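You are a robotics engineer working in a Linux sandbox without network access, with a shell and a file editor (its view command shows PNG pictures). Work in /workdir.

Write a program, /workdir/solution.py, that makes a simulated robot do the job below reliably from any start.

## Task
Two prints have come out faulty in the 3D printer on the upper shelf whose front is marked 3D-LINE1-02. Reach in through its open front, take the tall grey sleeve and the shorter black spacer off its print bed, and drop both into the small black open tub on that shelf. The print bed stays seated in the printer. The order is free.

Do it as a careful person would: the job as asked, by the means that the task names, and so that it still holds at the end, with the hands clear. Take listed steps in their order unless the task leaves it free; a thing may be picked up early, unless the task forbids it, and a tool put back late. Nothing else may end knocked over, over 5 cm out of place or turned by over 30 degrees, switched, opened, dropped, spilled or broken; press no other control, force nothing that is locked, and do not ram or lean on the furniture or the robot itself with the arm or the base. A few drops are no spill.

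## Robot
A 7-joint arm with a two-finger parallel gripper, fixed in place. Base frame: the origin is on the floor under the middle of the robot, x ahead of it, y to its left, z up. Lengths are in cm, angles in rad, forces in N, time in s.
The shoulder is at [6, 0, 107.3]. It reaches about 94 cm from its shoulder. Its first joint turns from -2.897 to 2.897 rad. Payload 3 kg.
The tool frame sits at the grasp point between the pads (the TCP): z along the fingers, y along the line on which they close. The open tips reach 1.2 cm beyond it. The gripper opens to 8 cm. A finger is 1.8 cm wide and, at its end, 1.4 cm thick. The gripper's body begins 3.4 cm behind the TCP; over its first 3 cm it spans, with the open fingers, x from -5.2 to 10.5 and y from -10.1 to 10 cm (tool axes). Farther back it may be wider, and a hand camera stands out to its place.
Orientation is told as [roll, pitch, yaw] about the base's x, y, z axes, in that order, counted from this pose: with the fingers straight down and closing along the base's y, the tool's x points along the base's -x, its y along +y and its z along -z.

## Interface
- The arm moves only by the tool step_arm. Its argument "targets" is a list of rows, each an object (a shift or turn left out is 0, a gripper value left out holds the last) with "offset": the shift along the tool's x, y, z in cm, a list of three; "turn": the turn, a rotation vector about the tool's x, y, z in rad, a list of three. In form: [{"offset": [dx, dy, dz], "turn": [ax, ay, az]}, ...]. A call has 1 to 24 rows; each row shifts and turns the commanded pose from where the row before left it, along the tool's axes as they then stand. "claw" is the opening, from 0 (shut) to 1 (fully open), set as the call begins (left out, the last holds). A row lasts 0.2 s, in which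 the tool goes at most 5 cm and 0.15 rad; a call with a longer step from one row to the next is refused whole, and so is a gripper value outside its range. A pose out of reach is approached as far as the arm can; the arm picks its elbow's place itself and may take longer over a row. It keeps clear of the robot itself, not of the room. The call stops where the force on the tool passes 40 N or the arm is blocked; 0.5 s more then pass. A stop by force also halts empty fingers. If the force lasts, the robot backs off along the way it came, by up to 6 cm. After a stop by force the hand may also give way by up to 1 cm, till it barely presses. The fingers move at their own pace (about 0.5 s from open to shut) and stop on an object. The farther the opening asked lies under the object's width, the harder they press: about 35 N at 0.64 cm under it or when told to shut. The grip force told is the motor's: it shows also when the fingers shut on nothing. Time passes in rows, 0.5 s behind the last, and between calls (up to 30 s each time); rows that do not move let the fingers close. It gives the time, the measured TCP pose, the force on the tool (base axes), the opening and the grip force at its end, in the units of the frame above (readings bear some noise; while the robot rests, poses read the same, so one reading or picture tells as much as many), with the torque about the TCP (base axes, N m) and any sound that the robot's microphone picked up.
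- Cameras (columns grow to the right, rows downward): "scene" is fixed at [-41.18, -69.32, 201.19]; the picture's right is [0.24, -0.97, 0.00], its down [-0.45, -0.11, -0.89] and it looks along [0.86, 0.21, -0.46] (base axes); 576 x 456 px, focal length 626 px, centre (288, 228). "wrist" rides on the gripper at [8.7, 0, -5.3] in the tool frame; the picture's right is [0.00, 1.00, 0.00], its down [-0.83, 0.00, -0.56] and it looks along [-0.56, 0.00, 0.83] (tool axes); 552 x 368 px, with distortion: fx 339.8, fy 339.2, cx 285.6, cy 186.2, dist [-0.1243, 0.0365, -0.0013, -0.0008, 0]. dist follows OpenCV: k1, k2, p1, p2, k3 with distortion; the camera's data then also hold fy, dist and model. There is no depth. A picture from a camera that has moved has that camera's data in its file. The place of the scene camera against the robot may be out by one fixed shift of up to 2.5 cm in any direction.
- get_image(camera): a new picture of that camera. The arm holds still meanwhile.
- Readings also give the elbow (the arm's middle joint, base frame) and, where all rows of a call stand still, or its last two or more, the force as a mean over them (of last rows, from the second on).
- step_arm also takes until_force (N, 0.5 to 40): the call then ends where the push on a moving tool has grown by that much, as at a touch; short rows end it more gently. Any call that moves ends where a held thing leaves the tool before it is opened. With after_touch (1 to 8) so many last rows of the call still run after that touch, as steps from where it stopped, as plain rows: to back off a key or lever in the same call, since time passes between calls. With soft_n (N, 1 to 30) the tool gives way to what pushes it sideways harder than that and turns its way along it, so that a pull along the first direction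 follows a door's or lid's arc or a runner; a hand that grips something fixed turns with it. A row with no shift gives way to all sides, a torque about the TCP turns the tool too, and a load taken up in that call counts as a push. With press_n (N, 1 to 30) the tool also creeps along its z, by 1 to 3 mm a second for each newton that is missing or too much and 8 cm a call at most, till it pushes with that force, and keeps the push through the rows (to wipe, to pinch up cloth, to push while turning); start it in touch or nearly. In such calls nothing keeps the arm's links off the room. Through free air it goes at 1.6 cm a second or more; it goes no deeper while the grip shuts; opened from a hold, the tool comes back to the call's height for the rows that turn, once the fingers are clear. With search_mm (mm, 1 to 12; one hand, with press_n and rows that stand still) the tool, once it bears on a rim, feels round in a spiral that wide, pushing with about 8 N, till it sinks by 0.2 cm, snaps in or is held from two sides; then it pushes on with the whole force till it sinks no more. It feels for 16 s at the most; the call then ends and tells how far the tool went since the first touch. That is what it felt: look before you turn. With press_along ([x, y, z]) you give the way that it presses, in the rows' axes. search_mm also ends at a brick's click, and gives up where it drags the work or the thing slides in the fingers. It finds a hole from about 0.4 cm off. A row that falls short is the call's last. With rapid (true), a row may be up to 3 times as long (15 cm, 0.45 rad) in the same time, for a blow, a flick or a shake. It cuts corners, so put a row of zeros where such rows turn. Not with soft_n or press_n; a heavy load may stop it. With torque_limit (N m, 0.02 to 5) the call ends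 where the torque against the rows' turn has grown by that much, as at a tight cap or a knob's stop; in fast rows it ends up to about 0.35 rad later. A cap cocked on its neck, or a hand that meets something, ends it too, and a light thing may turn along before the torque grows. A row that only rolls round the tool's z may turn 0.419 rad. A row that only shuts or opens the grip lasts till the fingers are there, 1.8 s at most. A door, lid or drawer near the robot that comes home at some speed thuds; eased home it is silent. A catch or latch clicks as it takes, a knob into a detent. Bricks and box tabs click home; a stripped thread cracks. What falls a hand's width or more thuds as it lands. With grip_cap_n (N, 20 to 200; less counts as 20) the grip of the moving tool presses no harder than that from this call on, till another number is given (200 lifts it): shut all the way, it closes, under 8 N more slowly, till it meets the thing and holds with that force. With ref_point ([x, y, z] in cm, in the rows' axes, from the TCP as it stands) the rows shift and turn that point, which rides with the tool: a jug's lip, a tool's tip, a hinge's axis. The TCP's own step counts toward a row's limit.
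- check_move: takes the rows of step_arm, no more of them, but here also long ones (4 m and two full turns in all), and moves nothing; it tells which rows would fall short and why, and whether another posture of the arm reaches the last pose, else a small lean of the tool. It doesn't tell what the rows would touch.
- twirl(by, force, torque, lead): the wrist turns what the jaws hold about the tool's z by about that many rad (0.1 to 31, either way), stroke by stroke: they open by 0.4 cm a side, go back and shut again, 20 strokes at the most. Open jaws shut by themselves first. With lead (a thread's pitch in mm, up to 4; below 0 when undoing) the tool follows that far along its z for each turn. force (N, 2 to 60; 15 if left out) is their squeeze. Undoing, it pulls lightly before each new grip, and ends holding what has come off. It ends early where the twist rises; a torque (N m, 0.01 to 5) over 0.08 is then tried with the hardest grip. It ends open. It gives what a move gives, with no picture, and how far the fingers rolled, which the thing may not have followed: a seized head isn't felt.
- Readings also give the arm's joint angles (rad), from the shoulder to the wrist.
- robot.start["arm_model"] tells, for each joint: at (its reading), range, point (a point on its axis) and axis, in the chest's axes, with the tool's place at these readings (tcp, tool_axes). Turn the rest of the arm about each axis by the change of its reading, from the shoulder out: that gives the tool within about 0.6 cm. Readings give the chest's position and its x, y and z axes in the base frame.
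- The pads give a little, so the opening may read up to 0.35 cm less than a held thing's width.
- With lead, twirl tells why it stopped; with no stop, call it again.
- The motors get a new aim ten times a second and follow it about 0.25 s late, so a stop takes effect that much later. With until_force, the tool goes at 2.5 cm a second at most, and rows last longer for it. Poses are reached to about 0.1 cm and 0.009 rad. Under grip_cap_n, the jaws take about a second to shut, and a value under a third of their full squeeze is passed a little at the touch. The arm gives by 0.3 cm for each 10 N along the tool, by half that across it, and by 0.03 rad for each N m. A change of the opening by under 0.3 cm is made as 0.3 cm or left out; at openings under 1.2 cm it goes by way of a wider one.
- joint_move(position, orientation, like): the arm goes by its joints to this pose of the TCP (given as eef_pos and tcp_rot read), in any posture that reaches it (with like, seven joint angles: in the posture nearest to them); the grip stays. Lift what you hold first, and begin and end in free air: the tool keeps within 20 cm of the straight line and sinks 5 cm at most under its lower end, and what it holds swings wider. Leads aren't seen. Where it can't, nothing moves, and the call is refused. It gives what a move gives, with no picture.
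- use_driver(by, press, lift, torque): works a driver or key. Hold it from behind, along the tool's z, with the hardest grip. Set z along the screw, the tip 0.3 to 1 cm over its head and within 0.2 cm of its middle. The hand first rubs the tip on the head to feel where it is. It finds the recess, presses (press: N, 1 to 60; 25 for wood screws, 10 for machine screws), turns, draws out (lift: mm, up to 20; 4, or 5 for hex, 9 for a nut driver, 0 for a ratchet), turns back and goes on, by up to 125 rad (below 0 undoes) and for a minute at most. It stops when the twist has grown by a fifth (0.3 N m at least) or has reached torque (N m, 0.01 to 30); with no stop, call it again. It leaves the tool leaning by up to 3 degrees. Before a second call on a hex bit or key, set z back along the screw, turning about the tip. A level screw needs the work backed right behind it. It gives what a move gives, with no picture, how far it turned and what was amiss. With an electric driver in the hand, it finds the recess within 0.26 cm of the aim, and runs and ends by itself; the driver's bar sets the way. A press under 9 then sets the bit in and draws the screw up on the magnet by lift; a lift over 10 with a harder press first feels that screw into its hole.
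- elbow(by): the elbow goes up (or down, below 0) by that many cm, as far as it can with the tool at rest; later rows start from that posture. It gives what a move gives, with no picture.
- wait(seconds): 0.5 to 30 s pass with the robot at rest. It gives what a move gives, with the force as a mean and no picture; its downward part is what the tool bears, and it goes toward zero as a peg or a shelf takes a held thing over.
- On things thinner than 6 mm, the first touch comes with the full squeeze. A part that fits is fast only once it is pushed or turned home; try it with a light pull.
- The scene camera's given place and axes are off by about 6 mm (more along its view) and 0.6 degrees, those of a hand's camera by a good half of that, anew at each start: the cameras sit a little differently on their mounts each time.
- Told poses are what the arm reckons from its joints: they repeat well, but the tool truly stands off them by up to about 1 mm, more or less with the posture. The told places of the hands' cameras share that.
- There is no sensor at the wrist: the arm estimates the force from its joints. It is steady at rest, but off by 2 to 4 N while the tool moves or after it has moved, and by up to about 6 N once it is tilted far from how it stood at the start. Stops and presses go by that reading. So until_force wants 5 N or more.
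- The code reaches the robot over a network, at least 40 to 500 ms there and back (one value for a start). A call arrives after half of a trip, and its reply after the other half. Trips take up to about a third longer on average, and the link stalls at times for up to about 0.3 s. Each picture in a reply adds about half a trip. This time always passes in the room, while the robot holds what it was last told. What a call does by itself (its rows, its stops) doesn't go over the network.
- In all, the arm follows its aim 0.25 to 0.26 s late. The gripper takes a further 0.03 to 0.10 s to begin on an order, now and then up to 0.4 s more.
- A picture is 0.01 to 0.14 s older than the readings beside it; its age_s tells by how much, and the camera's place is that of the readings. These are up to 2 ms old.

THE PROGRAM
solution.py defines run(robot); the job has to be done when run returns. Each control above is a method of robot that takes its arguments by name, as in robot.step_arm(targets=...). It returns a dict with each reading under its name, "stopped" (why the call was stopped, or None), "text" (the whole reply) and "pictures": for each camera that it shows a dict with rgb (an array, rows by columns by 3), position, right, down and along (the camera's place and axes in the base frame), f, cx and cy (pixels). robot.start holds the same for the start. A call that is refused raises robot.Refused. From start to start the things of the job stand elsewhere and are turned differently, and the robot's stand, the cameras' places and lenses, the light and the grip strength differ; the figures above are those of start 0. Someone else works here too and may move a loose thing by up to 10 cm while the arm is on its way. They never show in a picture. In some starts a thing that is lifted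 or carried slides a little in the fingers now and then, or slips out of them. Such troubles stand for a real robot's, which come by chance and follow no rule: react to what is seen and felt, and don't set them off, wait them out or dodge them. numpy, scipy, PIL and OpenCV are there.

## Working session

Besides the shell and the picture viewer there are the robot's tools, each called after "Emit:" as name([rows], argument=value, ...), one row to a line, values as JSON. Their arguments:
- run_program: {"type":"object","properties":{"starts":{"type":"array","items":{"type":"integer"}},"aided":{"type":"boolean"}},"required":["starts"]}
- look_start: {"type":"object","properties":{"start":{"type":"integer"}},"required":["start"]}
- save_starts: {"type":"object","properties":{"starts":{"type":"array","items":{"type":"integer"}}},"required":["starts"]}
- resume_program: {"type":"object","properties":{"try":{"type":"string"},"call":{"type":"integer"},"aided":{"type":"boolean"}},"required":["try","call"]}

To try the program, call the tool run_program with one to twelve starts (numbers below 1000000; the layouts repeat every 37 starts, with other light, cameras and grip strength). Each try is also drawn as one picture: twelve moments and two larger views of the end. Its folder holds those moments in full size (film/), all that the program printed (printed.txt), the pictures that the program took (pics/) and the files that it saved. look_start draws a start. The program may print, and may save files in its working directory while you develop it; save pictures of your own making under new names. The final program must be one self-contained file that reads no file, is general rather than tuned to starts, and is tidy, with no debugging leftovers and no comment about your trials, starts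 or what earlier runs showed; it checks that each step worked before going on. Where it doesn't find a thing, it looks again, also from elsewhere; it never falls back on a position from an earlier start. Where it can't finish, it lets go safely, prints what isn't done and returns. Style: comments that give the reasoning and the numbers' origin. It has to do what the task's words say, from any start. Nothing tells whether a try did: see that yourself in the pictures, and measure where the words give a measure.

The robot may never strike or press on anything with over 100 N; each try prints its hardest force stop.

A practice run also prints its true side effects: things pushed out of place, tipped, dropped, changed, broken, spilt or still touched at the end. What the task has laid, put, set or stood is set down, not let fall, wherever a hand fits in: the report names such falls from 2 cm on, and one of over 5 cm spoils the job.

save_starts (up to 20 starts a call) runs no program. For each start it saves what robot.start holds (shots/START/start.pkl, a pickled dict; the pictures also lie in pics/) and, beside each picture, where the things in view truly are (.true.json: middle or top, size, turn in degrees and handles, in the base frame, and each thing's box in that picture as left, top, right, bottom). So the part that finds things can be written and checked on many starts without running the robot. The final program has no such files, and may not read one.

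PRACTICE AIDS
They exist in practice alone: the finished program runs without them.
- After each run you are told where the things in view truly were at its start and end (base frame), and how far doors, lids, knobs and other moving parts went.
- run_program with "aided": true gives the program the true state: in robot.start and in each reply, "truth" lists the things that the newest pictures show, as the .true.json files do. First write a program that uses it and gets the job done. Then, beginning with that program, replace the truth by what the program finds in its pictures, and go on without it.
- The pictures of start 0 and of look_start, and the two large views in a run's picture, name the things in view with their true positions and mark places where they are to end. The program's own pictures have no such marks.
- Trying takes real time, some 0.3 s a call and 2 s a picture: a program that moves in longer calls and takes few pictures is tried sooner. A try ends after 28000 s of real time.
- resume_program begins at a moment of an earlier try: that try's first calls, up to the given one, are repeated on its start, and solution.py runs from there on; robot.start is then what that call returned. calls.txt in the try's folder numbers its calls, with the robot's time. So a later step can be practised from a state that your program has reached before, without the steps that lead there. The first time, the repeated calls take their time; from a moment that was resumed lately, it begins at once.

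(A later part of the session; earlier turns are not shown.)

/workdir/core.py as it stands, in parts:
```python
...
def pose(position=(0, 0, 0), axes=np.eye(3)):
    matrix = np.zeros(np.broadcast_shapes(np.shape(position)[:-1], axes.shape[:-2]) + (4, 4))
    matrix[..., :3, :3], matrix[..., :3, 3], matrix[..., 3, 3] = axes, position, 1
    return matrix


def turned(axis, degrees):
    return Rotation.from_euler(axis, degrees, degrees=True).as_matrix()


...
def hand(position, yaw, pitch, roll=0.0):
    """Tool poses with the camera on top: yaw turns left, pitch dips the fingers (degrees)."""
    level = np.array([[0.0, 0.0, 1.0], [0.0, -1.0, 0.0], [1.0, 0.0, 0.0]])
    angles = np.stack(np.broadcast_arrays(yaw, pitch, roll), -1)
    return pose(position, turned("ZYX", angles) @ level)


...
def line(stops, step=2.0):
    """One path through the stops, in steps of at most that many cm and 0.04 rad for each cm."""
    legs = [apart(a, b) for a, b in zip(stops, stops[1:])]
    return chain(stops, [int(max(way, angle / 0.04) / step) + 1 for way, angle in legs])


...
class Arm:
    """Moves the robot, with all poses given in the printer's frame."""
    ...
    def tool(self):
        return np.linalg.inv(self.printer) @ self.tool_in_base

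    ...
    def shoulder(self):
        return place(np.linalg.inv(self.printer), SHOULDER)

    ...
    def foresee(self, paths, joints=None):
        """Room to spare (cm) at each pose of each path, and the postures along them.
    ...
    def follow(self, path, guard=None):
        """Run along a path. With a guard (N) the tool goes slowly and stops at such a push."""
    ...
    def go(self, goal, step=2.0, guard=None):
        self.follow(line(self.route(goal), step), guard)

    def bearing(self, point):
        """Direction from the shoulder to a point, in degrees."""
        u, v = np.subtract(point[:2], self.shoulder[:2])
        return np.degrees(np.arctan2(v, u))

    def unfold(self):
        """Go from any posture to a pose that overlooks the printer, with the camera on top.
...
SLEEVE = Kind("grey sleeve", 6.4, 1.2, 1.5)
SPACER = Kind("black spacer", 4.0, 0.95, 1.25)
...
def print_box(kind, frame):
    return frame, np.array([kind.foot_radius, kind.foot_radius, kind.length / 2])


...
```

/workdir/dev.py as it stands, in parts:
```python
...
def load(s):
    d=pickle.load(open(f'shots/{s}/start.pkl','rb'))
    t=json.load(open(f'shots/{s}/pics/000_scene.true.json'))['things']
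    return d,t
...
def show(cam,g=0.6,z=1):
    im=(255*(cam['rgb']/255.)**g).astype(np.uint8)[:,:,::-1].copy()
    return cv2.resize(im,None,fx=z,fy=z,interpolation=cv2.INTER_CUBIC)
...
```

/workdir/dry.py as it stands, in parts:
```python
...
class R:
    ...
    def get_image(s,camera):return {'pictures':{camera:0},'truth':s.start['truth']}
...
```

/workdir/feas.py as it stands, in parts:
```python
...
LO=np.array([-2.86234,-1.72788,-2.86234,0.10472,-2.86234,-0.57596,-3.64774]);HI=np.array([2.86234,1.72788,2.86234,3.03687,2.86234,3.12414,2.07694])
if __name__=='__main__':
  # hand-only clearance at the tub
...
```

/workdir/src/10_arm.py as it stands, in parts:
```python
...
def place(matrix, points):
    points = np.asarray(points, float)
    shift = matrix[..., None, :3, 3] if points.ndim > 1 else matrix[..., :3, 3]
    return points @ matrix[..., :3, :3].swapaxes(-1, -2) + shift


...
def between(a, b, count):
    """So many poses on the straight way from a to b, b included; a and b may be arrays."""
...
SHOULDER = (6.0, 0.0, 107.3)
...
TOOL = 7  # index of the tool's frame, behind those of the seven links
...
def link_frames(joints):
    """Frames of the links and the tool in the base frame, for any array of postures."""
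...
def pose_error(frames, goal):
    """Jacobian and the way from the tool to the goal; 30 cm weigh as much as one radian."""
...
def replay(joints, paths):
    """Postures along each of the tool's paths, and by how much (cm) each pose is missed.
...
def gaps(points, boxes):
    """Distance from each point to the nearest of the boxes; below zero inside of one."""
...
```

View /workdir/runs/006_start3/film.png

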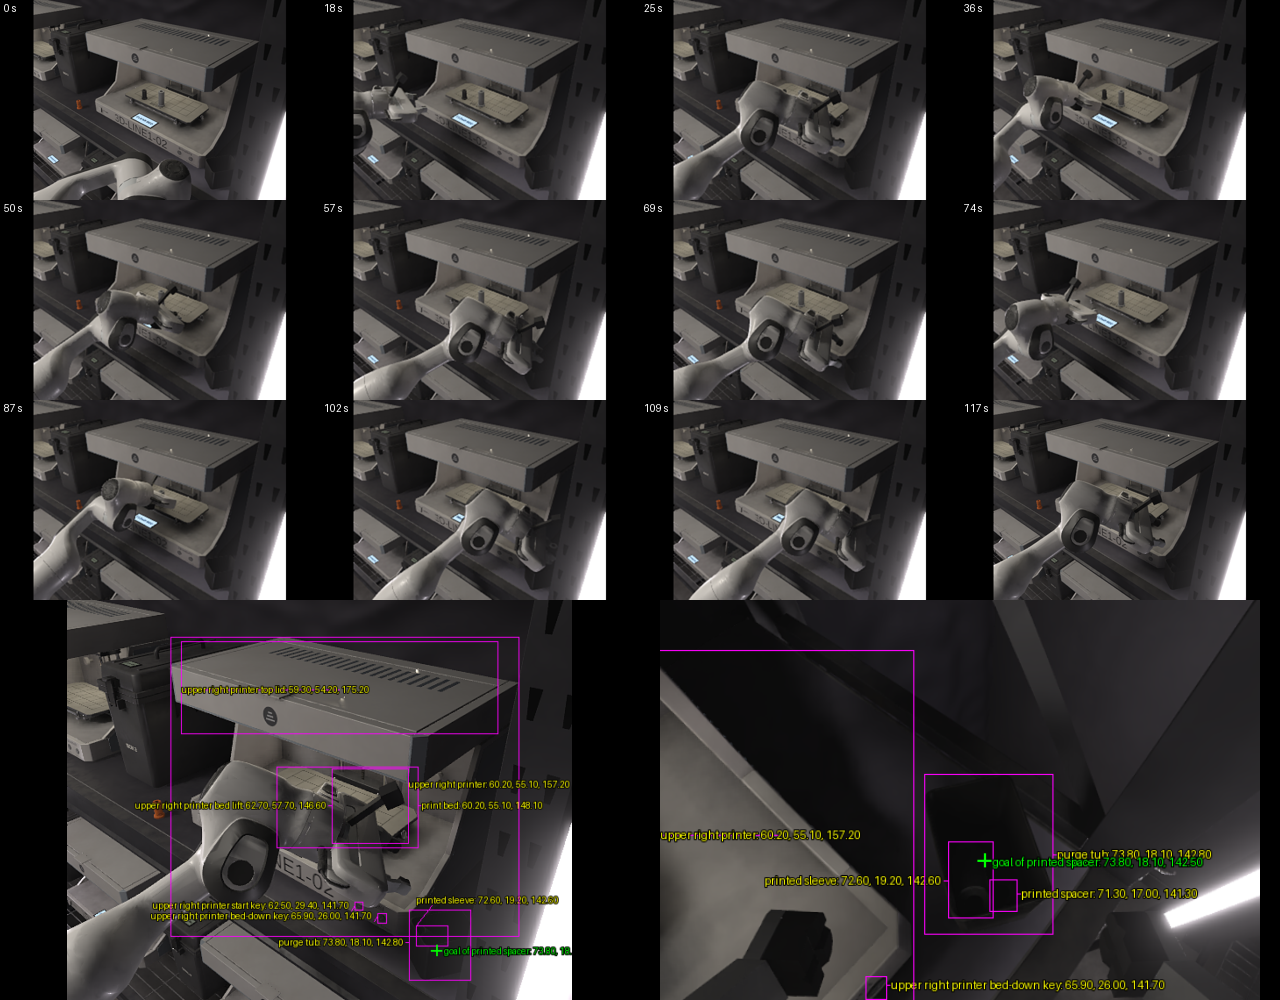

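```bash
cd /workdir; ls runs/006_start3 runs/006_start3/pics | head -60; cat runs/006_start3/calls.txt | cut -c1-150 | head -70; cat sheet.py
```

```text
runs/006_start3:
calls.txt
film
film.png
log.pkl
pics
printed.txt
solution.py

runs/006_start3/pics:
000_scene.json
000_scene.png
000_wrist.json
000_wrist.png
005_wrist.json
005_wrist.png
007_wrist.json
007_wrist.png
010_wrist.json
010_wrist.png
013_wrist.json
013_wrist.png
016_wrist.json
016_wrist.png
019_wrist.json
019_wrist.png
023_wrist.json
023_wrist.png
027_wrist.json
027_wrist.png
030_wrist.json
030_wrist.png
032_wrist.json
032_wrist.png
034_wrist.json
034_wrist.png
038_wrist.json
038_wrist.png
041_wrist.json
041_wrist.png
044_wrist.json
044_wrist.png
048_wrist.json
048_wrist.png
050_wrist.json
050_wrist.png
054_wrist.json
054_wrist.png
058_wrist.json
058_wrist.png
061_wrist.json
061_wrist.png
063_wrist.json
063_wrist.png
065_wrist.json
065_wrist.png
069_wrist.json
069_wrist.png
071_wrist.json
071_wrist.png
1 12.6 s step_arm
2 18.3 s step_arm
3 18.7 s get_image
4 22.7 s step_arm
5 23.2 s get_image
6 25.4 s step_arm
7 25.8 s get_image
8 30.5 s step_arm
9 30.9 s get_image
10 33.0 s step_arm
11 35.4 s step_arm
12 35.8 s get_image
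13 39.6 s step_arm
14 40.0 s get_image
15 42.2 s step_arm
16 43.7 s step_arm
17 44.1 s get_image
18 50.2 s step_arm
19 53.0 s step_arm
20 53.3 s get_image
21 57.0 s step_arm
22 57.4 s get_image
23 59.5 s step_arm
24 59.8 s get_image
25 61.9 s step_arm
26 62.3 s get_image
27 64.6 s step_arm
28 66.7 s step_arm
29 67.0 s get_image
30 69.3 s step_arm
31 69.7 s get_image
32 74.4 s step_arm
33 74.7 s get_image
34 76.8 s step_arm
35 79.9 s step_arm
36 80.3 s get_image
37 84.1 s step_arm
38 84.5 s get_image
39 86.8 s step_arm
40 88.2 s step_arm
41 88.6 s get_image
42 93.6 s step_arm
43 98.0 s step_arm
44 98.3 s get_image
45 102.0 s step_arm
46 102.3 s get_image
47 104.2 s step_arm
48 104.5 s get_image
49 106.6 s step_arm
50 107.0 s get_image
51 109.0 s step_arm
52 110.8 s step_arm
53 111.2 s get_image
54 113.1 s step_arm
55 113.5 s get_image
56 116.1 s step_arm
57 116.5 s get_image
import pickle, json, numpy as np, cv2
for k in range(4):
    ims=[]
    for s in range(k*9+1,k*9+10):
        d=pickle.load(open(f'shots/{s}/start.pkl','rb'))
        im=d['pictures']['scene']['rgb']
        im=(255*(im/255.)**0.6).astype(np.uint8)[:,:,::-1].copy()
        cv2.putText(im,str(s),(5,25),0,0.9,(0,255,255),2)
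        ims.append(cv2.resize(im,(576,456)))
    cv2.imwrite(f'view/sheet{k}.png',np.vstack([np.hstack(ims[i*3:i*3+3]) for i in range(3)]))
```

```bash
cd /workdir; cat > logsheet.py <<'E'
import sys,pickle,numpy as np,cv2,dev
log=pickle.load(open(f'runs/{sys.argv[1]}/log.pkl','rb'))
sel=[e for e in log if e['cam']['rgb'].shape[1]==552]
if len(sys.argv)>2: sel=[sel[int(k)] for k in sys.argv[2].split(',')]
g=float(sys.argv[3]) if len(sys.argv)>3 else 0.55
ims=[]
for e in sel:
    im=dev.show(e['cam'],g);cv2.putText(im,e['tag'],(5,20),0,0.7,(0,255,255),2);ims.append(im)
while len(ims)%3:ims.append(ims[0]*0)
cv2.imwrite('view/s.png',np.vstack([np.hstack(ims[i:i+3]) for i in range(0,len(ims),3)]))
print([e['tag'] for e in log])
E
python logsheet.py 006_start3 0,1,2,3,4,5,6,7,8,9,10,11
```

```text
['survey', 'tub1', 'tub2', 'bed', 'ready', 'at', 'lifted', 'pre', 'over', 'rel', 'dropped', 'after', 'after2', 'bed', 'ready', 'at', 'lifted', 'pre', 'over', 'rel', 'dropped', 'after', 'after2', 'tub2']
```

View /workdir/view/s.png

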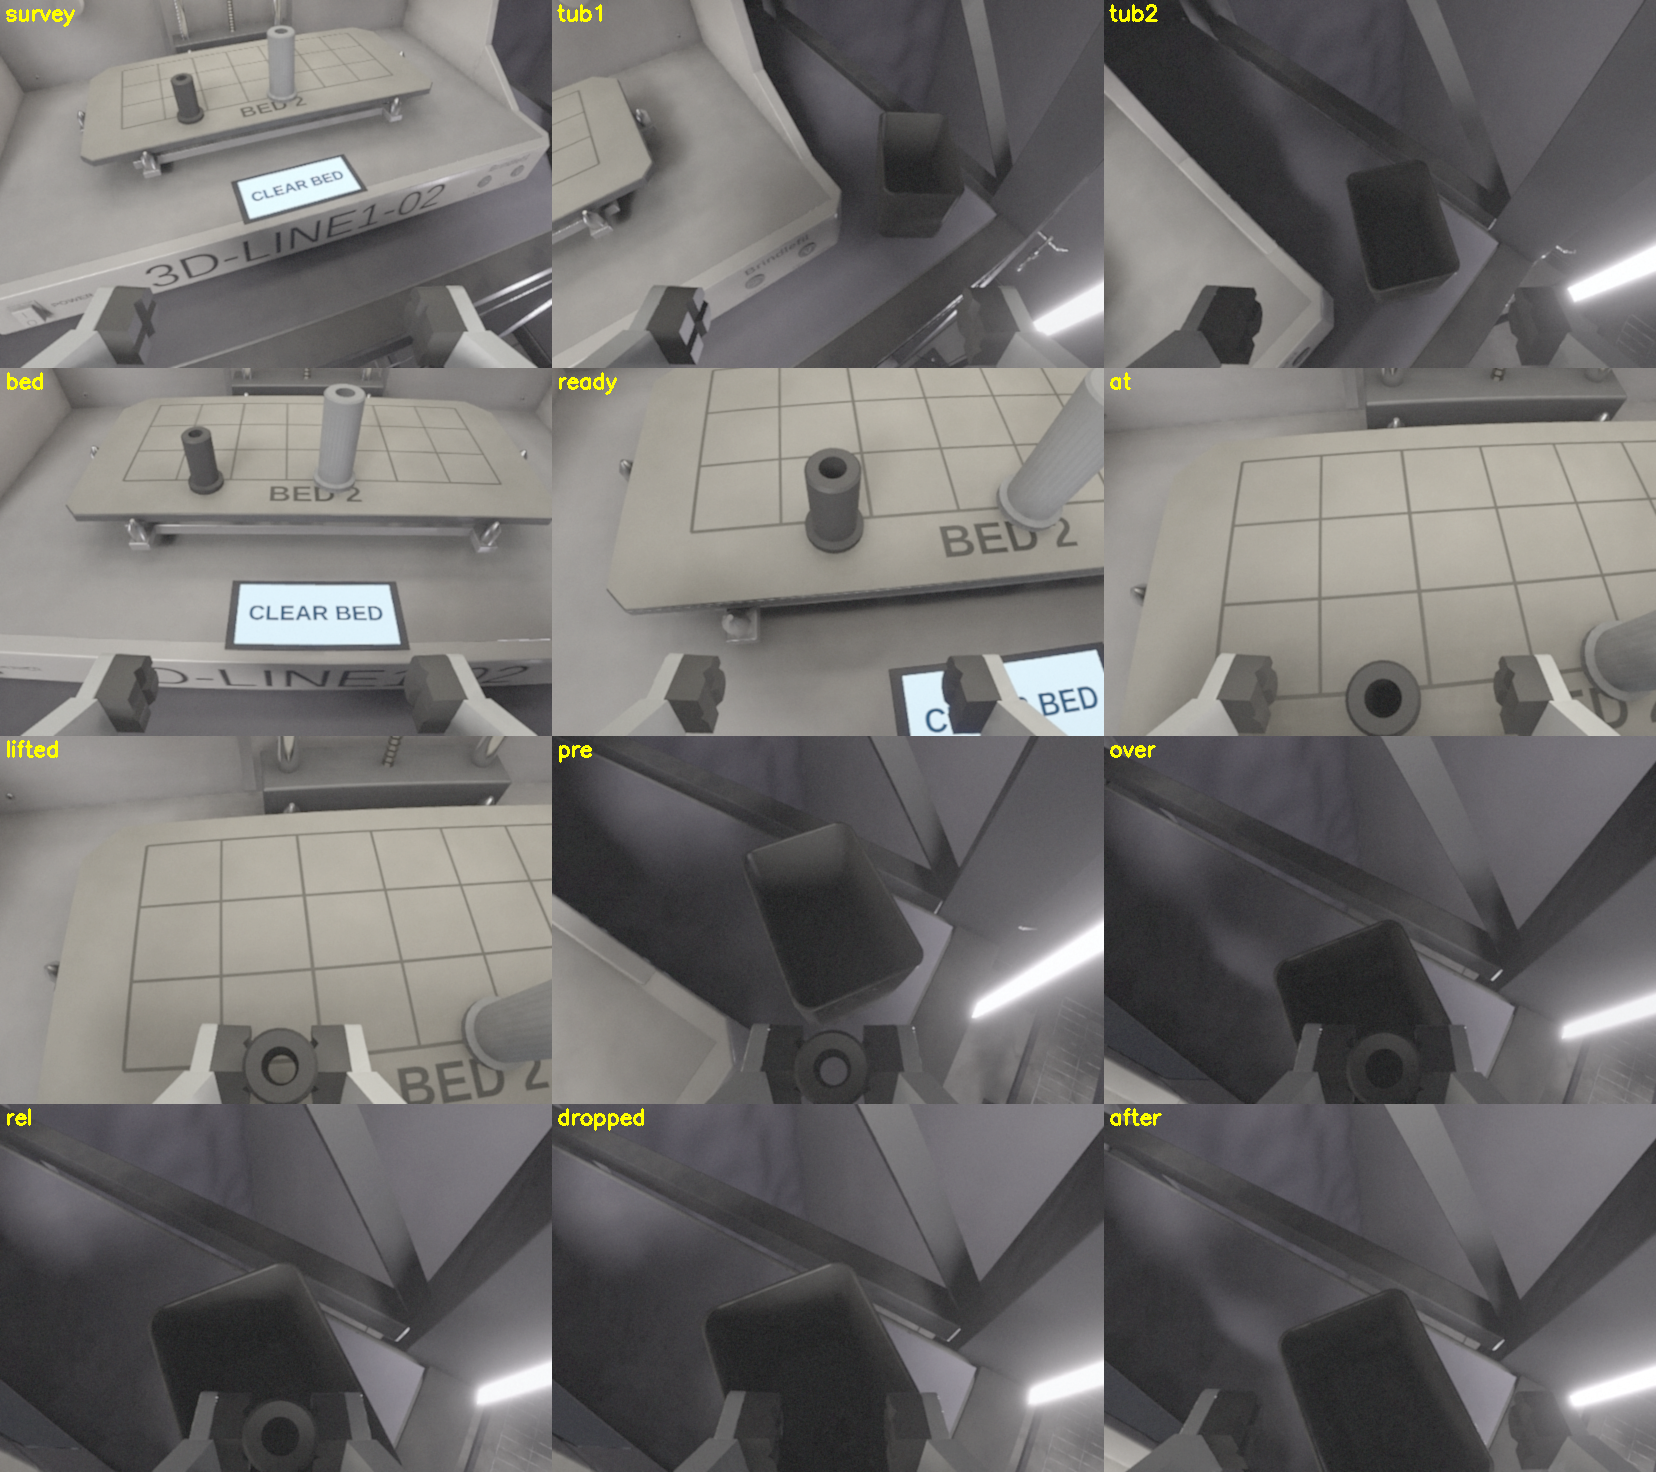

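```bash
cd /workdir; cat > exp3.py <<'E'
import pickle
np.set_printoptions(suppress=True,precision=2,linewidth=200)
def run(robot):
    T=lambda r: r['truth'] if isinstance(r['truth'],list) else r['truth']['things']
    sl=[x for x in T(robot.start) if x['name']=='printed sleeve'][0]
    Rz=turned('z',sl['yaw']+90);W=pose(np.array([*sl['centre'][:2],0])-Rz@[-4.5,-1.4,0],Rz)
    arm=Arm(robot);arm.printer=W
    arm.things=[print_box(SLEEVE,pose((-4.5,-1.4,151.7))),print_box(SPACER,pose((-5,7.6,150.5)))]
    arm.unfold()
    arm.go(hand((-18,-14,156),0,0))
    for u,p in((0,0),(2,10)):
        arm.go(hand((u,-14,155),0,p))
        try:
            arm.follow(line([arm.tool,hand((u,-14,150.5),0,p)],0.2),guard=6)
        except Trouble as e: print(e)
        print(p,arm.tool[:3,3],arm.reading['force'],arm.reading['torque'])
        robot.get_image(camera='scene')
        arm.follow(line([arm.tool,hand((u,-14,155),0,p)],1))
    arm.go(hand((-18,-14,156),0,0))
E
cat core.py exp3.py > solution.py
```

```text
(no output)
```

Emit:
run_program(starts=[3], aided=true)

```text
start 3: the program crashed; ended at 20 s after 3 calls; force stops 0; side effects: none; picture: runs/007_start3/film.png
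truly, at the start (base frame, cm): printed sleeve middle [58.0, 50.9, 151.7], turned -45.0 degrees; purge tub middle [73.9, 18.2, 142.8], turned -81.0 degrees; printed spacer middle [51.3, 56.9, 150.5], turned -45.0 degrees; upper right printer bed-down key middle [65.9, 26.0, 141.7], slid to -0.0 (shut 0.0, open 0.2); upper right printer start key middle [62.5, 29.4, 141.7], slid to -0.0 (shut 0.0, open 0.2)
truly, at the end (base frame, cm): printed sleeve middle [58.0, 50.9, 151.7], turned -45.0 degrees; purge tub middle [73.9, 18.2, 142.8], turned -81.0 degrees; printed spacer middle [51.3, 56.9, 150.5], turned -45.0 degrees; upper right printer start key middle [62.5, 29.4, 141.7], slid to -0.0 (shut 0.0, open 0.2); upper right printer bed-down key middle [65.9, 26.0, 141.7], slid to -0.0 (shut 0.0, open 0.2); print bed middle [60.2, 55.1, 148.1], turned -45.0 degrees; upper right printer middle [60.2, 55.1, 157.2], turned -45.0 degrees; upper right printer bed lift middle [62.7, 57.7, 146.6], slid to -0.0 (shut -0.2, open 16.9); upper right printer top lid middle [59.3, 54.2, 175.2], turned to -0.0 degrees (shut 0.0, open 100.0); upper right printer power switch middle [31.4, 60.0, 142.0], turned to 11.0 degrees (shut -11.0, open 11.0)
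truly, parts that move: upper right printer bed-down key slides from 0 (shut) to 2 (open) mm: -0 at the start, -0 to -0 on the way, -0 at the end; upper right printer start key slides from 0 (shut) to 2 (open) mm: -0 at the start, -0 to -0 on the way, -0 at the end; upper right printer power switch turns from -11 (shut) to 11 (open) degrees: 11 at the start, 11 to 11 on the way, 11 at the end; upper right printer top lid turns from 0 (shut) to 100 (open) degrees: -0 at the start, -0 to -0 on the way, -0 at the end; upper right printer bed lift slides from -2 (shut) to 169 (open) mm: -0 at the start, -0 to -0 on the way, -0 at the end
Traceback (most recent call last):
  File "solution.py", line 504, in run
    arm.go(hand((u,-14,155),0,p))
    ~~~~~~^^^^^^^^^^^^^^^^^^^^^^^
  File "solution.py", line 354, in go
    self.follow(line(self.route(goal), step), guard)
                     ~~~~~~~~~~^^^^^^
  File "solution.py", line 350, in route
    raise Trouble("there is no clear way for the arm")
<run_path>.Trouble: there is no clear way for the arm
```

```bash
cd /workdir; cat > why.py <<'E'
import numpy as np
def why(S,arm,path,joints=None):
    post,miss=S.replay(arm.joints if joints is None else joints,(arm.printer@path)[None])
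    balls=arm.balls();fr=S.link_frames(post[0]);out=[]
    for i in range(len(path)):
        c=np.array([S.place(fr[i,int(b[0])],b[1:4]) for b in balls]);cl=S.place(np.linalg.inv(arm.printer),c)
        best=(9e9,)
        for j,bx in enumerate(S.FURNITURE+arm.things+S.MAST):
            g=S.gaps(c if j>=len(S.FURNITURE+arm.things) else cl,[bx])-balls[:,4]-balls[:,5];k=g.argmin()
            if g[k]<best[0]:best=(round(g[k],1),j,balls[k].tolist(),cl[k].round(1).tolist())
        print(i,path[i][:3,3].round(1),best,'miss %.2f'%miss[0,i],post[0,i].round(2))
E
cat > t1.py <<'E'
import sys;sys.argv=['x']
from dry import *
from why import why
r=R(3);arm=Arm(r);arm.printer=r.a.printer;arm.unfold();arm.go(hand((-18,-14,156),0,0))
why(S,arm,line([arm.tool,hand((0,-14,155),0,0)],3))
why(S,arm,line([arm.tool,hand((0,-14,155),0,12),hand((0,-14,150),0,12)],3))
E
OMP_NUM_THREADS=1 python t1.py
```

```text
0 [-15.4 -14.  155.9] (np.float64(2.4), 16, [7.0, 8.9, 0.0, -6.0, 2.4, 1.0], [-21.4, -14.0, 164.8]) miss 0.00 [ 1.82 -0.33 -1.05  1.72 -0.08  0.02 -3.35]
1 [-12.9 -14.  155.7] (np.float64(0.6), 16, [7.0, 8.9, 0.0, -6.0, 2.4, 1.0], [-18.9, -14.0, 164.6]) miss 0.00 [ 2.05 -0.28 -1.27  1.63 -0.    0.03 -3.41]
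2 [-10.3 -14.  155.6] (np.float64(-0.1), 16, [7.0, 8.9, 0.0, -6.0, 2.4, 1.0], [-16.3, -14.0, 164.5]) miss 0.00 [ 2.35 -0.26 -1.57  1.53  0.05  0.04 -3.45]
3 [ -7.7 -14.  155.4] (np.float64(0.1), 16, [7.0, 8.9, 0.0, -6.0, 2.4, 1.0], [-13.7, -14.0, 164.3]) miss 0.00 [ 2.67 -0.28 -1.88  1.43  0.01  0.06 -3.42]
4 [ -5.1 -14.  155.3] (np.float64(0.2), 0, [5.0, 0.0, 0.0, 1.5, 5.3, 2.0], [-25.8, -13.6, 146.4]) miss 0.00 [ 2.93 -0.34 -2.11  1.3  -0.08  0.08 -3.36]
5 [ -2.6 -14.  155.1] (np.float64(-0.7), 10, [4.0, 0.0, 3.5, 0.0, 5.3, 2.5], [-23.3, -9.1, 147.0]) miss 0.00 [ 3.12 -0.43 -2.27  1.15 -0.16  0.13 -3.3 ]
6 [  0. -14. 155.] (np.float64(-3.2), 10, [4.0, 0.0, 3.5, 0.0, 5.3, 2.5], [-20.7, -9.3, 146.7]) miss 0.00 [ 3.28 -0.54 -2.37  0.96 -0.23  0.19 -3.28]
0 [-15.4 -14.  155.9] (np.float64(2.1), 16, [7.0, 8.9, 0.0, -6.0, 2.4, 1.0], [-21.2, -14.0, 164.9]) miss 0.00 [ 1.8  -0.32 -1.04  1.7  -0.08  0.07 -3.34]
1 [-12.9 -14.  155.7] (np.float64(-0.0), 16, [7.0, 8.9, 0.0, -6.0, 2.4, 1.0], [-18.3, -14.0, 165.0]) miss 0.00 [ 2.   -0.26 -1.24  1.6   0.01  0.11 -3.4 ]
2 [-10.3 -14.  155.6] (np.float64(-0.6), 16, [7.0, 8.9, 0.0, -6.0, 2.4, 1.0], [-15.5, -14.0, 165.0]) miss 0.01 [ 2.33 -0.21 -1.58  1.49  0.09  0.17 -3.45]
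3 [ -7.7 -14.  155.4] (np.float64(-0.6), 16, [7.0, 8.9, 0.0, -6.0, 2.4, 1.0], [-12.6, -14.0, 165.0]) miss 0.00 [ 2.7  -0.25 -1.93  1.37 -0.01  0.24 -3.37]
4 [ -5.1 -14.  155.3] (np.float64(-0.6), 16, [7.0, 8.9, 0.0, -6.0, 2.4, 1.0], [-9.8, -14.0, 165.0]) miss 0.00 [ 2.93 -0.34 -2.11  1.22 -0.17  0.32 -3.27]
5 [ -2.6 -14.  155.1] (np.float64(-0.6), 16, [7.0, 8.9, 0.0, -6.0, 2.4, 1.0], [-6.9, -14.0, 165.0]) miss 0.00 [ 3.12 -0.45 -2.23  1.03 -0.29  0.42 -3.22]
6 [  0. -14. 155.] (np.float64(-0.5), 16, [7.0, 8.9, 0.0, -6.0, 2.4, 1.0], [-4.0, -14.0, 164.9]) miss 0.03 [ 3.34 -0.61 -2.32  0.73 -0.38  0.58 -3.22]
7 [  0.  -14.  152.5] (np.float64(-1.2), 10, [4.0, 0.0, 3.5, 0.0, 5.3, 2.5], [-22.0, -10.0, 148.4]) miss 0.00 [ 3.22 -0.53 -2.28  0.95 -0.35  0.45 -3.2 ]
8 [  0. -14. 150.] (np.float64(-2.8), 12, [7.0, -3.2, 0.0, -5.4, 2.0, 0.3], [-5.9, -14.0, 148.0]) miss 0.00 [ 3.14 -0.49 -2.26  1.09 -0.33  0.35 -3.19]
```

```bash
cd /workdir; cat > t2.py <<'E'
import sys;sys.argv=['x']
from dry import *
from why import why
np.set_printoptions(suppress=True,precision=2,linewidth=220)
def top(q):
    goal=link_frames(q)[TOOL];out=[q]
    for _ in range(200):
        J,e=pose_error(link_frames(q),goal);n=np.linalg.svd(J)[2][-1]
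        r=(link_frames(q+1e-3*n)[3,2,3]-link_frames(q)[3,2,3])*1e3
        if abs(r)<0.3:break
        q=q+n*np.clip(r*0.02,-0.08,0.08)+np.linalg.pinv(J)@e;out.append(q)
    return np.array(out)
if __name__=='__main__':
  for k in range(37):
    r=R(k);arm=Arm(r);arm.printer=r.a.printer
    row=[]
    for P in [hand((-27,0,157),arm.bearing((0,0))/2,15),hand((-5,7.6,151.5),arm.bearing((0,8))/2,25),hand((1,7.6,151.5),arm.bearing((0,8))/2,22),hand((5,7.6,151.8),arm.bearing((0,8))/2,18),hand((-13,-36,151),-50,28)]:
        goal=arm.printer@P
        ahead=place(goal,(0,0,-20))-SHOULDER
        q=np.array([np.arctan2(ahead[1],ahead[0]),-.6,0,1.8,0,1.2,-3.0])
        q=replay(q,between(link_frames(q)[TOOL],goal,20)[None])[0][0,-1]
        q=top(q)[-1]
        s=arm.foresee(P[None,None],q)[0][0,0]
        row.append('%5.1f q4 %.2f q5 %5.2f q6 %5.2f'%(s,q[3],q[4],q[5]))
    print(k,arm.shoulder[:2].round(0),round(np.degrees(np.arctan2(arm.printer[1,0],arm.printer[0,0]))),' | '.join(row))
E
OMP_NUM_THREADS=1 python t2.py; python -c "
import dev;d,t=dev.load(0);print(d['arm_model']['range'])"
```

```text
0 [-72.   8.] -45   2.6 q4 1.99 q5  0.19 q6  0.49 |   0.9 q4 1.45 q5  0.01 q6  0.57 |  -0.2 q4 1.21 q5  0.01 q6  0.55 |  -2.7 q4 1.00 q5  0.01 q6  0.52 |   1.4 q4 1.03 q5 -0.36 q6  0.80
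1 [-62.  -2.] -45  -4.4 q4 2.14 q5 -0.10 q6  0.61 |   0.9 q4 1.76 q5 -0.15 q6  0.55 |  -0.2 q4 1.62 q5 -0.15 q6  0.47 |  -3.5 q4 1.51 q5 -0.16 q6  0.39 |   1.4 q4 1.65 q5 -0.38 q6  0.70
2 [-67.  -7.] -45  -0.5 q4 2.07 q5 -0.20 q6  0.55 |   0.9 q4 1.57 q5 -0.21 q6  0.57 |  -0.2 q4 1.38 q5 -0.21 q6  0.52 |  -3.7 q4 1.23 q5 -0.21 q6  0.46 |   1.4 q4 1.56 q5 -0.53 q6  0.78
3 [-77.  -1.] 45   8.0 q4 1.90 q5 -0.05 q6  0.44 |   0.9 q4 1.18 q5 -0.10 q6  0.64 |  -0.2 q4 0.74 q5 -0.08 q6  0.71 | -76.6 q4 0.49 q5 -0.04 q6  0.71 |   1.4 q4 0.98 q5 -0.54 q6  0.90
4 [-46.  19.] 0 -14.1 q4 2.03 q5  1.27 q6  1.59 |  -1.2 q4 2.11 q5  0.23 q6  0.69 |  -0.2 q4 2.05 q5  0.17 q6  0.53 |  -2.3 q4 2.01 q5  0.15 q6  0.40 |   1.4 q4 1.55 q5  0.24 q6  0.65
5 [-56. -11.] 0   7.2 q4 2.13 q5 -0.61 q6  0.84 |   0.9 q4 1.86 q5 -0.27 q6  0.60 |  -0.2 q4 1.75 q5 -0.27 q6  0.49 |  -4.1 q4 1.67 q5 -0.30 q6  0.39 |   1.4 q4 1.91 q5 -0.50 q6  0.79
6 [-60.   4.] 0  -3.1 q4 2.16 q5  0.10 q6  0.64 |   0.9 q4 1.84 q5 -0.07 q6  0.55 |  -0.2 q4 1.70 q5 -0.06 q6  0.46 |  -3.0 q4 1.61 q5 -0.06 q6  0.37 |   1.4 q4 1.61 q5 -0.27 q6  0.66
7 [-62.  18.] -45  -4.4 q4 2.03 q5  0.65 q6  0.72 |   0.9 q4 1.76 q5  0.13 q6  0.55 |  -0.2 q4 1.62 q5  0.15 q6  0.48 |  -2.3 q4 1.51 q5  0.18 q6  0.39 |   1.4 q4 1.13 q5 -0.07 q6  0.72
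8 [-46.   9.] 0 -11.5 q4 2.08 q5  1.86 q6  2.42 |  -0.5 q4 2.14 q5 -0.02 q6  0.68 |  -0.2 q4 2.08 q5 -0.02 q6  0.53 |  -2.7 q4 2.04 q5 -0.02 q6  0.39 |   1.4 q4 1.82 q5  0.06 q6  0.63
9 [-72.   8.] -45   2.6 q4 1.99 q5  0.19 q6  0.49 |   0.9 q4 1.45 q5  0.01 q6  0.57 |  -0.2 q4 1.21 q5  0.01 q6  0.55 |  -2.7 q4 1.00 q5  0.01 q6  0.52 |   1.4 q4 1.03 q5 -0.36 q6  0.80
10 [-57.  -6.] 45   2.6 q4 2.17 q5 -0.26 q6  0.72 |   0.9 q4 1.87 q5 -0.19 q6  0.58 |  -0.2 q4 1.76 q5 -0.20 q6  0.48 |  -3.7 q4 1.67 q5 -0.21 q6  0.38 |   1.4 q4 1.83 q5 -0.37 q6  0.71
11 [-62.   9.] 45   2.6 q4 2.11 q5  0.36 q6  0.65 |   0.9 q4 1.79 q5  0.01 q6  0.55 |  -0.2 q4 1.65 q5  0.02 q6  0.46 |  -2.6 q4 1.55 q5  0.04 q6  0.38 |   1.4 q4 1.42 q5 -0.21 q6  0.66
12 [-66. -11.] 0   3.8 q4 2.06 q5 -0.39 q6  0.60 |   0.9 q4 1.58 q5 -0.28 q6  0.58 |  -0.2 q4 1.40 q5 -0.27 q6  0.53 |  -3.9 q4 1.27 q5 -0.28 q6  0.46 |   1.4 q4 1.65 q5 -0.54 q6  0.81
13 [-77.  -6.] 45   7.6 q4 1.90 q5 -0.14 q6  0.45 |   0.9 q4 1.13 q5 -0.16 q6  0.66 |  -0.2 q4 0.61 q5 -0.13 q6  0.77 | -488.4 q4 0.22 q5 -0.04 q6  0.91 |   1.4 q4 1.10 q5 -0.63 q6  0.91
14 [-70.   4.] 0   1.1 q4 2.03 q5  0.04 q6  0.50 |   0.9 q4 1.52 q5 -0.06 q6  0.56 |  -0.2 q4 1.30 q5 -0.05 q6  0.52 |  -2.9 q4 1.12 q5 -0.05 q6  0.48 |   1.4 q4 1.25 q5 -0.42 q6  0.76
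15 [-56.  -1.] 0   0.5 q4 2.19 q5 -0.10 q6  0.73 |   0.9 q4 1.94 q5 -0.14 q6  0.58 |  -0.2 q4 1.83 q5 -0.14 q6  0.47 |  -3.4 q4 1.76 q5 -0.15 q6  0.36 |   1.4 q4 1.81 q5 -0.25 q6  0.66
16 [-62.  18.] -45  -4.4 q4 2.03 q5  0.65 q6  0.72 |   0.9 q4 1.76 q5  0.13 q6  0.55 |  -0.2 q4 1.62 q5  0.15 q6  0.48 |  -2.3 q4 1.51 q5  0.18 q6  0.39 |   1.4 q4 1.13 q5 -0.07 q6  0.72
17 [-67.  -6.] 45   4.9 q4 2.07 q5 -0.16 q6  0.55 |   0.9 q4 1.58 q5 -0.19 q6  0.57 |  -0.2 q4 1.39 q5 -0.19 q6  0.52 |  -3.6 q4 1.25 q5 -0.19 q6  0.45 |   1.4 q4 1.54 q5 -0.51 q6  0.77
18 [-47.  -6.] 45  -2.9 q4 2.08 q5 -1.52 q6  1.98 |   0.9 q4 2.07 q5 -0.25 q6  0.66 |  -0.2 q4 2.00 q5 -0.19 q6  0.52 |  -3.7 q4 1.96 q5 -0.19 q6  0.39 |   1.4 q4 2.02 q5 -0.20 q6  0.71
19 [-46. -21.] 0  -2.4 q4 2.02 q5 -1.23 q6  1.52 |   0.8 q4 1.92 q5 -0.52 q6  0.72 |  -0.8 q4 1.86 q5 -0.45 q6  0.57 |  -4.9 q4 1.81 q5 -0.43 q6  0.44 |  -3.7 q4 2.08 q5 -0.70 q6  1.08
20 [-66.   4.] 0  -1.5 q4 2.10 q5  0.07 q6  0.56 |   0.9 q4 1.69 q5 -0.06 q6  0.55 |  -0.2 q4 1.53 q5 -0.06 q6  0.48 |  -2.9 q4 1.40 q5 -0.06 q6  0.41 |   1.4 q4 1.45 q5 -0.36 q6  0.70
21 [-52. -11.] 45   0.8 q4 2.14 q5 -0.72 q6  0.97 |   0.9 q4 1.94 q5 -0.30 q6  0.62 |  -0.2 q4 1.85 q5 -0.26 q6  0.50 |  -4.1 q4 1.78 q5 -0.28 q6  0.39 |   1.4 q4 1.97 q5 -0.44 q6  0.78
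22 [-47.  14.] 45 -12.1 q4 2.07 q5  1.20 q6  1.50 |   0.9 q4 2.10 q5  0.11 q6  0.66 |  -0.2 q4 2.04 q5  0.07 q6  0.51 |  -2.4 q4 1.99 q5  0.05 q6  0.38 |   1.4 q4 1.65 q5  0.14 q6  0.63
23 [-76.   4.] 0   4.5 q4 1.94 q5  0.03 q6  0.45 |   0.9 q4 1.30 q5 -0.05 q6  0.60 |  -0.2 q4 0.98 q5 -0.04 q6  0.62 |  -2.9 q4 0.49 q5 -0.03 q6  0.72 |   1.4 q4 0.97 q5 -0.46 q6  0.86
24 [-66.   9.] 0  -2.3 q4 2.08 q5  0.28 q6  0.58 |   0.9 q4 1.70 q5  0.01 q6  0.54 |  -0.2 q4 1.53 q5  0.02 q6  0.48 |  -2.6 q4 1.41 q5  0.03 q6  0.40 |   1.4 q4 1.33 q5 -0.27 q6  0.70
25 [-70.   4.] 0   1.1 q4 2.03 q5  0.04 q6  0.50 |   0.9 q4 1.52 q5 -0.06 q6  0.56 |  -0.2 q4 1.30 q5 -0.05 q6  0.52 |  -2.9 q4 1.12 q5 -0.05 q6  0.48 |   1.4 q4 1.25 q5 -0.42 q6  0.76
26 [-67.  -7.] -45  -0.5 q4 2.07 q5 -0.20 q6  0.55 |   0.9 q4 1.57 q5 -0.21 q6  0.57 |  -0.2 q4 1.38 q5 -0.21 q6  0.52 |  -3.7 q4 1.23 q5 -0.21 q6  0.46 |   1.4 q4 1.56 q5 -0.53 q6  0.78
27 [-60.   4.] 0  -3.1 q4 2.16 q5  0.10 q6  0.64 |   0.9 q4 1.84 q5 -0.07 q6  0.55 |  -0.2 q4 1.70 q5 -0.06 q6  0.46 |  -3.0 q4 1.61 q5 -0.06 q6  0.37 |   1.4 q4 1.61 q5 -0.27 q6  0.66
28 [-62.  18.] -45  -4.4 q4 2.03 q5  0.65 q6  0.72 |   0.9 q4 1.76 q5  0.13 q6  0.55 |  -0.2 q4 1.62 q5  0.15 q6  0.48 |  -2.3 q4 1.51 q5  0.18 q6  0.39 |   1.4 q4 1.13 q5 -0.07 q6  0.72
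29 [-72.  -1.] 45   7.9 q4 2.00 q5 -0.05 q6  0.48 |   0.9 q4 1.43 q5 -0.12 q6  0.58 |  -0.2 q4 1.18 q5 -0.10 q6  0.56 |  -3.1 q4 0.96 q5 -0.10 q6  0.54 |   1.4 q4 1.27 q5 -0.51 q6  0.80
30 [-56.   9.] 0  -7.0 q4 2.16 q5  0.47 q6  0.80 |   0.9 q4 1.96 q5 -0.01 q6  0.58 |  -0.2 q4 1.86 q5 -0.00 q6  0.47 |  -2.7 q4 1.78 q5  0.00 q6  0.36 |   1.4 q4 1.63 q5 -0.10 q6  0.62
31 [-46.  19.] 0 -14.1 q4 2.03 q5  1.27 q6  1.59 |  -1.2 q4 2.11 q5  0.23 q6  0.69 |  -0.2 q4 2.05 q5  0.17 q6  0.53 |  -2.3 q4 2.01 q5  0.15 q6  0.40 |   1.4 q4 1.55 q5  0.24 q6  0.65
32 [-67. -17.] -45   0.7 q4 1.98 q5 -0.54 q6  0.62 |   0.9 q4 1.44 q5 -0.35 q6  0.62 |  -0.3 q4 1.23 q5 -0.33 q6  0.58 |  -4.1 q4 1.05 q5 -0.32 q6  0.54 |   1.4 q4 1.63 q5 -0.65 q6  0.91
33 [-50.  14.] 0  -8.4 q4 2.10 q5  0.93 q6  1.15 |   0.9 q4 2.05 q5  0.07 q6  0.62 |  -0.2 q4 1.97 q5  0.05 q6  0.49 |  -2.4 q4 1.91 q5  0.06 q6  0.37 |   1.4 q4 1.61 q5  0.07 q6  0.62
34 [-70.   4.] 0   1.1 q4 2.03 q5  0.04 q6  0.50 |   0.9 q4 1.52 q5 -0.06 q6  0.56 |  -0.2 q4 1.30 q5 -0.05 q6  0.52 |  -2.9 q4 1.12 q5 -0.05 q6  0.48 |   1.4 q4 1.25 q5 -0.42 q6  0.76
35 [-62.  18.] -45  -4.4 q4 2.03 q5  0.65 q6  0.72 |   0.9 q4 1.76 q5  0.13 q6  0.55 |  -0.2 q4 1.62 q5  0.15 q6  0.48 |  -2.3 q4 1.51 q5  0.18 q6  0.39 |   1.4 q4 1.13 q5 -0.07 q6  0.72
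36 [-56.  -1.] 0   0.5 q4 2.19 q5 -0.10 q6  0.73 |   0.9 q4 1.94 q5 -0.14 q6  0.58 |  -0.2 q4 1.83 q5 -0.14 q6  0.47 |  -3.4 q4 1.76 q5 -0.15 q6  0.36 |   1.4 q4 1.81 q5 -0.25 q6  0.66
[[-2.86234, 2.86234], [-1.72788, 1.72788], [-2.86234, 2.86234], [0.10472, 3.03687], [-2.86234, 2.86234], [-0.57596, 3.12414], [-3.64774, 2.07694]]
```

```bash
cd /workdir; cat > exp3.py <<'E'
import pickle
np.set_printoptions(suppress=True,precision=2,linewidth=200)
def run(robot):
    T=lambda r: r['truth'] if isinstance(r['truth'],list) else r['truth']['things']
    sl=[x for x in T(robot.start) if x['name']=='printed sleeve'][0]
    Rz=turned('z',sl['yaw']+90);W=pose(np.array([*sl['centre'][:2],0])-Rz@[-4.5,-1.4,0],Rz)
    arm=Arm(robot);arm.printer=W
    arm.things=[print_box(SLEEVE,pose((-4.5,-1.4,151.7))),print_box(SPACER,pose((-5,7.6,150.5)))]
    arm.unfold()
    arm.go(hand((-18,-15,154),0,15))
    if hasattr(robot,'elbow'):
        print(arm.joints,arm.reading['elbow']);arm.reading=robot.elbow(by=15);print(arm.joints,arm.reading['elbow'],arm.reading['text'])
    for u,p in((-1.5,15),):
        print(arm.foresee(line([arm.tool,hand((u,-15,154),0,p),hand((u,-15,150.4),0,p)])[None])[0])
        arm.follow(line([arm.tool,hand((u,-15,154),0,p)]),guard=12)
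        try:
            arm.follow(line([arm.tool,hand((u,-15,150.4),0,p)],0.16),guard=6)
        except Trouble as e: print(e)
        print(p,arm.tool[:3,3],arm.reading['force'],arm.reading.get('torque'))
        robot.get_image(camera='scene')
        arm.follow(line([arm.tool,hand((u,-15,154),0,p)],1))
    arm.follow(line([arm.tool,hand((-18,-15,154),0,15)]))
E
cat core.py exp3.py > solution.py; OMP_NUM_THREADS=1 python dry.py 14 25 29
```

```text
===== 14
[[ 1.43  0.48  0.25  0.25  0.25  0.25  0.25  0.25  0.25 -0.29 -2.09]]
15 [ -1.5 -15.  150.4] 0 None
worst [0.2, 5.0, 5.0, 2.8, 0.3, -2.1, -1.2, 0.3] [ 0.83 -0.67 -0.83  1.82 -0.51  0.48 -3.12] 6s 27.400000000000002
===== 25
[[ 1.43  0.48  0.25  0.25  0.25  0.25  0.25  0.25  0.25 -0.29 -2.09]]
15 [ -1.5 -15.  150.4] 0 None
worst [0.5, 4.5, 2.8, 0.3, -2.1, -1.2, 0.3] [ 0.83 -0.67 -0.83  1.82 -0.51  0.48 -3.12] 6s 25.3
===== 29
[[ 1.43  0.48  0.25  0.25  0.25  0.24 -8.72 -5.38 -5.42 -6.4  -7.38]]
15 [ -1.5 -15.  150.4] 0 None
worst [5.0, 4.5, 2.8, -8.7, -7.4, -6.9, -81.1] [ 1.41 -0.51 -0.68  1.84 -0.23  0.4  -3.22] 6s 25.500000000000004
```

Emit:
run_program(starts=[14], aided=true)

```text
start 14: the program ran to its end; ended at 38 s after 10 calls; force stops 0; side effects: none; picture: runs/008_start14/film.png
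truly, at the start (base frame, cm): printed sleeve middle [72.0, -5.0, 151.7], turned -90.0 degrees; purge tub middle [67.4, -41.4, 142.8], turned 31.0 degrees; printed spacer middle [71.5, 4.0, 150.5], turned -90.0 degrees; upper right printer start key middle [60.0, -23.4, 141.7], slid to -0.0 (shut 0.0, open 0.2); upper right printer bed-down key middle [60.0, -28.2, 141.7], slid to -0.0 (shut 0.0, open 0.2); upper right printer power switch middle [59.7, 20.2, 142.0], turned to 11.0 degrees (shut -11.0, open 11.0); print bed middle [76.5, -3.6, 148.1], turned -90.0 degrees; upper right printer bed lift middle [80.1, -3.6, 146.6], slid to -0.0 (shut -0.2, open 16.9); upper right printer middle [76.5, -3.6, 157.2], turned -90.0 degrees; printed spacer middle [57.0, 33.0, 140.9], turned -90.0 degrees
truly, at the end (base frame, cm): printed sleeve middle [72.0, -5.0, 151.7], turned -90.0 degrees; purge tub middle [67.4, -41.4, 142.8], turned 31.0 degrees; printed spacer middle [71.5, 4.0, 150.5], turned -90.0 degrees; upper right printer start key middle [60.0, -23.4, 141.7], slid to -0.0 (shut 0.0, open 0.2); upper right printer bed-down key middle [60.0, -28.2, 141.7], slid to -0.0 (shut 0.0, open 0.2); print bed middle [76.5, -3.6, 148.1], turned -90.0 degrees; upper right printer middle [76.5, -3.6, 157.2], turned -90.0 degrees; upper right printer bed lift middle [80.1, -3.6, 146.6], slid to -0.0 (shut -0.2, open 16.9); upper right printer top lid middle [75.3, -3.6, 175.2], turned to -0.0 degrees (shut 0.0, open 100.0); upper right printer power switch middle [59.7, 20.2, 142.0], turned to 11.0 degrees (shut -11.0, open 11.0)
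truly, parts that move: upper right printer start key slides from 0 (shut) to 2 (open) mm: -0 at the start, -0 to -0 on the way, -0 at the end; upper right printer bed-down key slides from 0 (shut) to 2 (open) mm: -0 at the start, -0 to -0 on the way, -0 at the end; upper right printer power switch turns from -11 (shut) to 11 (open) degrees: 11 at the start, 11 to 11 on the way, 11 at the end; upper right printer bed lift slides from -2 (shut) to 169 (open) mm: -0 at the start, -0 to -0 on the way, -0 at the end; upper right printer top lid turns from 0 (shut) to 100 (open) degrees: -0 at the start, -0 to -0 on the way, -0 at the end
[ 0.86 -0.69 -0.84  1.82 -0.55  0.48 -3.09] [0.3, -16.0, 135.2]
[ 0.32 -0.45 -0.52  1.84  0.22  0.43 -3.59] [0.31, -6.2, 138.9] clock: 22.9
eef_pos: [58.48, -18.56, 153.79]
tcp_rot: [-0.03, 1.309, 3.112]
force: [3.4, -0.7, -0.4]
torque: [0.02, -0.04, -0.37]
grip_width: 8.0
finger_force: 0.1
joint angles: [0.318, -0.454, -0.518, 1.845, 0.223, 0.426, -3.59]
elbow: [0.31, -6.2, 138.9]
out of reach, approached as far as the arm can: row 1
chest position: [-0.01, -0.0, 107.31]
chest axes: [[1.0, 0.0, 0.0], [0.0, 1.0, -0.0001], [0.0, 0.0001, 1.0]]
[[ 0.06 -0.43 -1.03 -1.79 -2.72 -3.78 -4.8  -5.5  -5.76 -6.67 -7.65]]
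the move ended early (stopped in row 13: the force on the tool changed by as much as was asked; the commanded pose now lies on the row's line, as far along as the tool got)
15 [ -1.48 -15.05 152.33] [4.0, -0.7, 0.5] [-0.04, 0.09, -0.39]
```

```bash
cd /workdir; ls runs/008_start14/pics runs/008_start14/film; python -c "
import cv2,glob,numpy as np
f=sorted(glob.glob('runs/008_start14/pics/*scene.png'))[-1];im=cv2.imread(f);im=(255*(im/255.)**.6).astype(np.uint8)
cv2.imwrite('view/a.png',cv2.resize(im,None,fx=2.4,fy=2.4,interpolation=cv2.INTER_CUBIC))"
```

```text
runs/008_start14/film:
00_0s.png
01_11s.png
02_11s.png
03_17s.png
04_17s.png
05_23s.png
06_23s.png
07_30s.png
08_30s.png
09_34s.png
10_34s.png
11_38s.png

runs/008_start14/pics:
000_scene.json
000_scene.png
000_wrist.json
000_wrist.png
012_scene.json
012_scene.png
```

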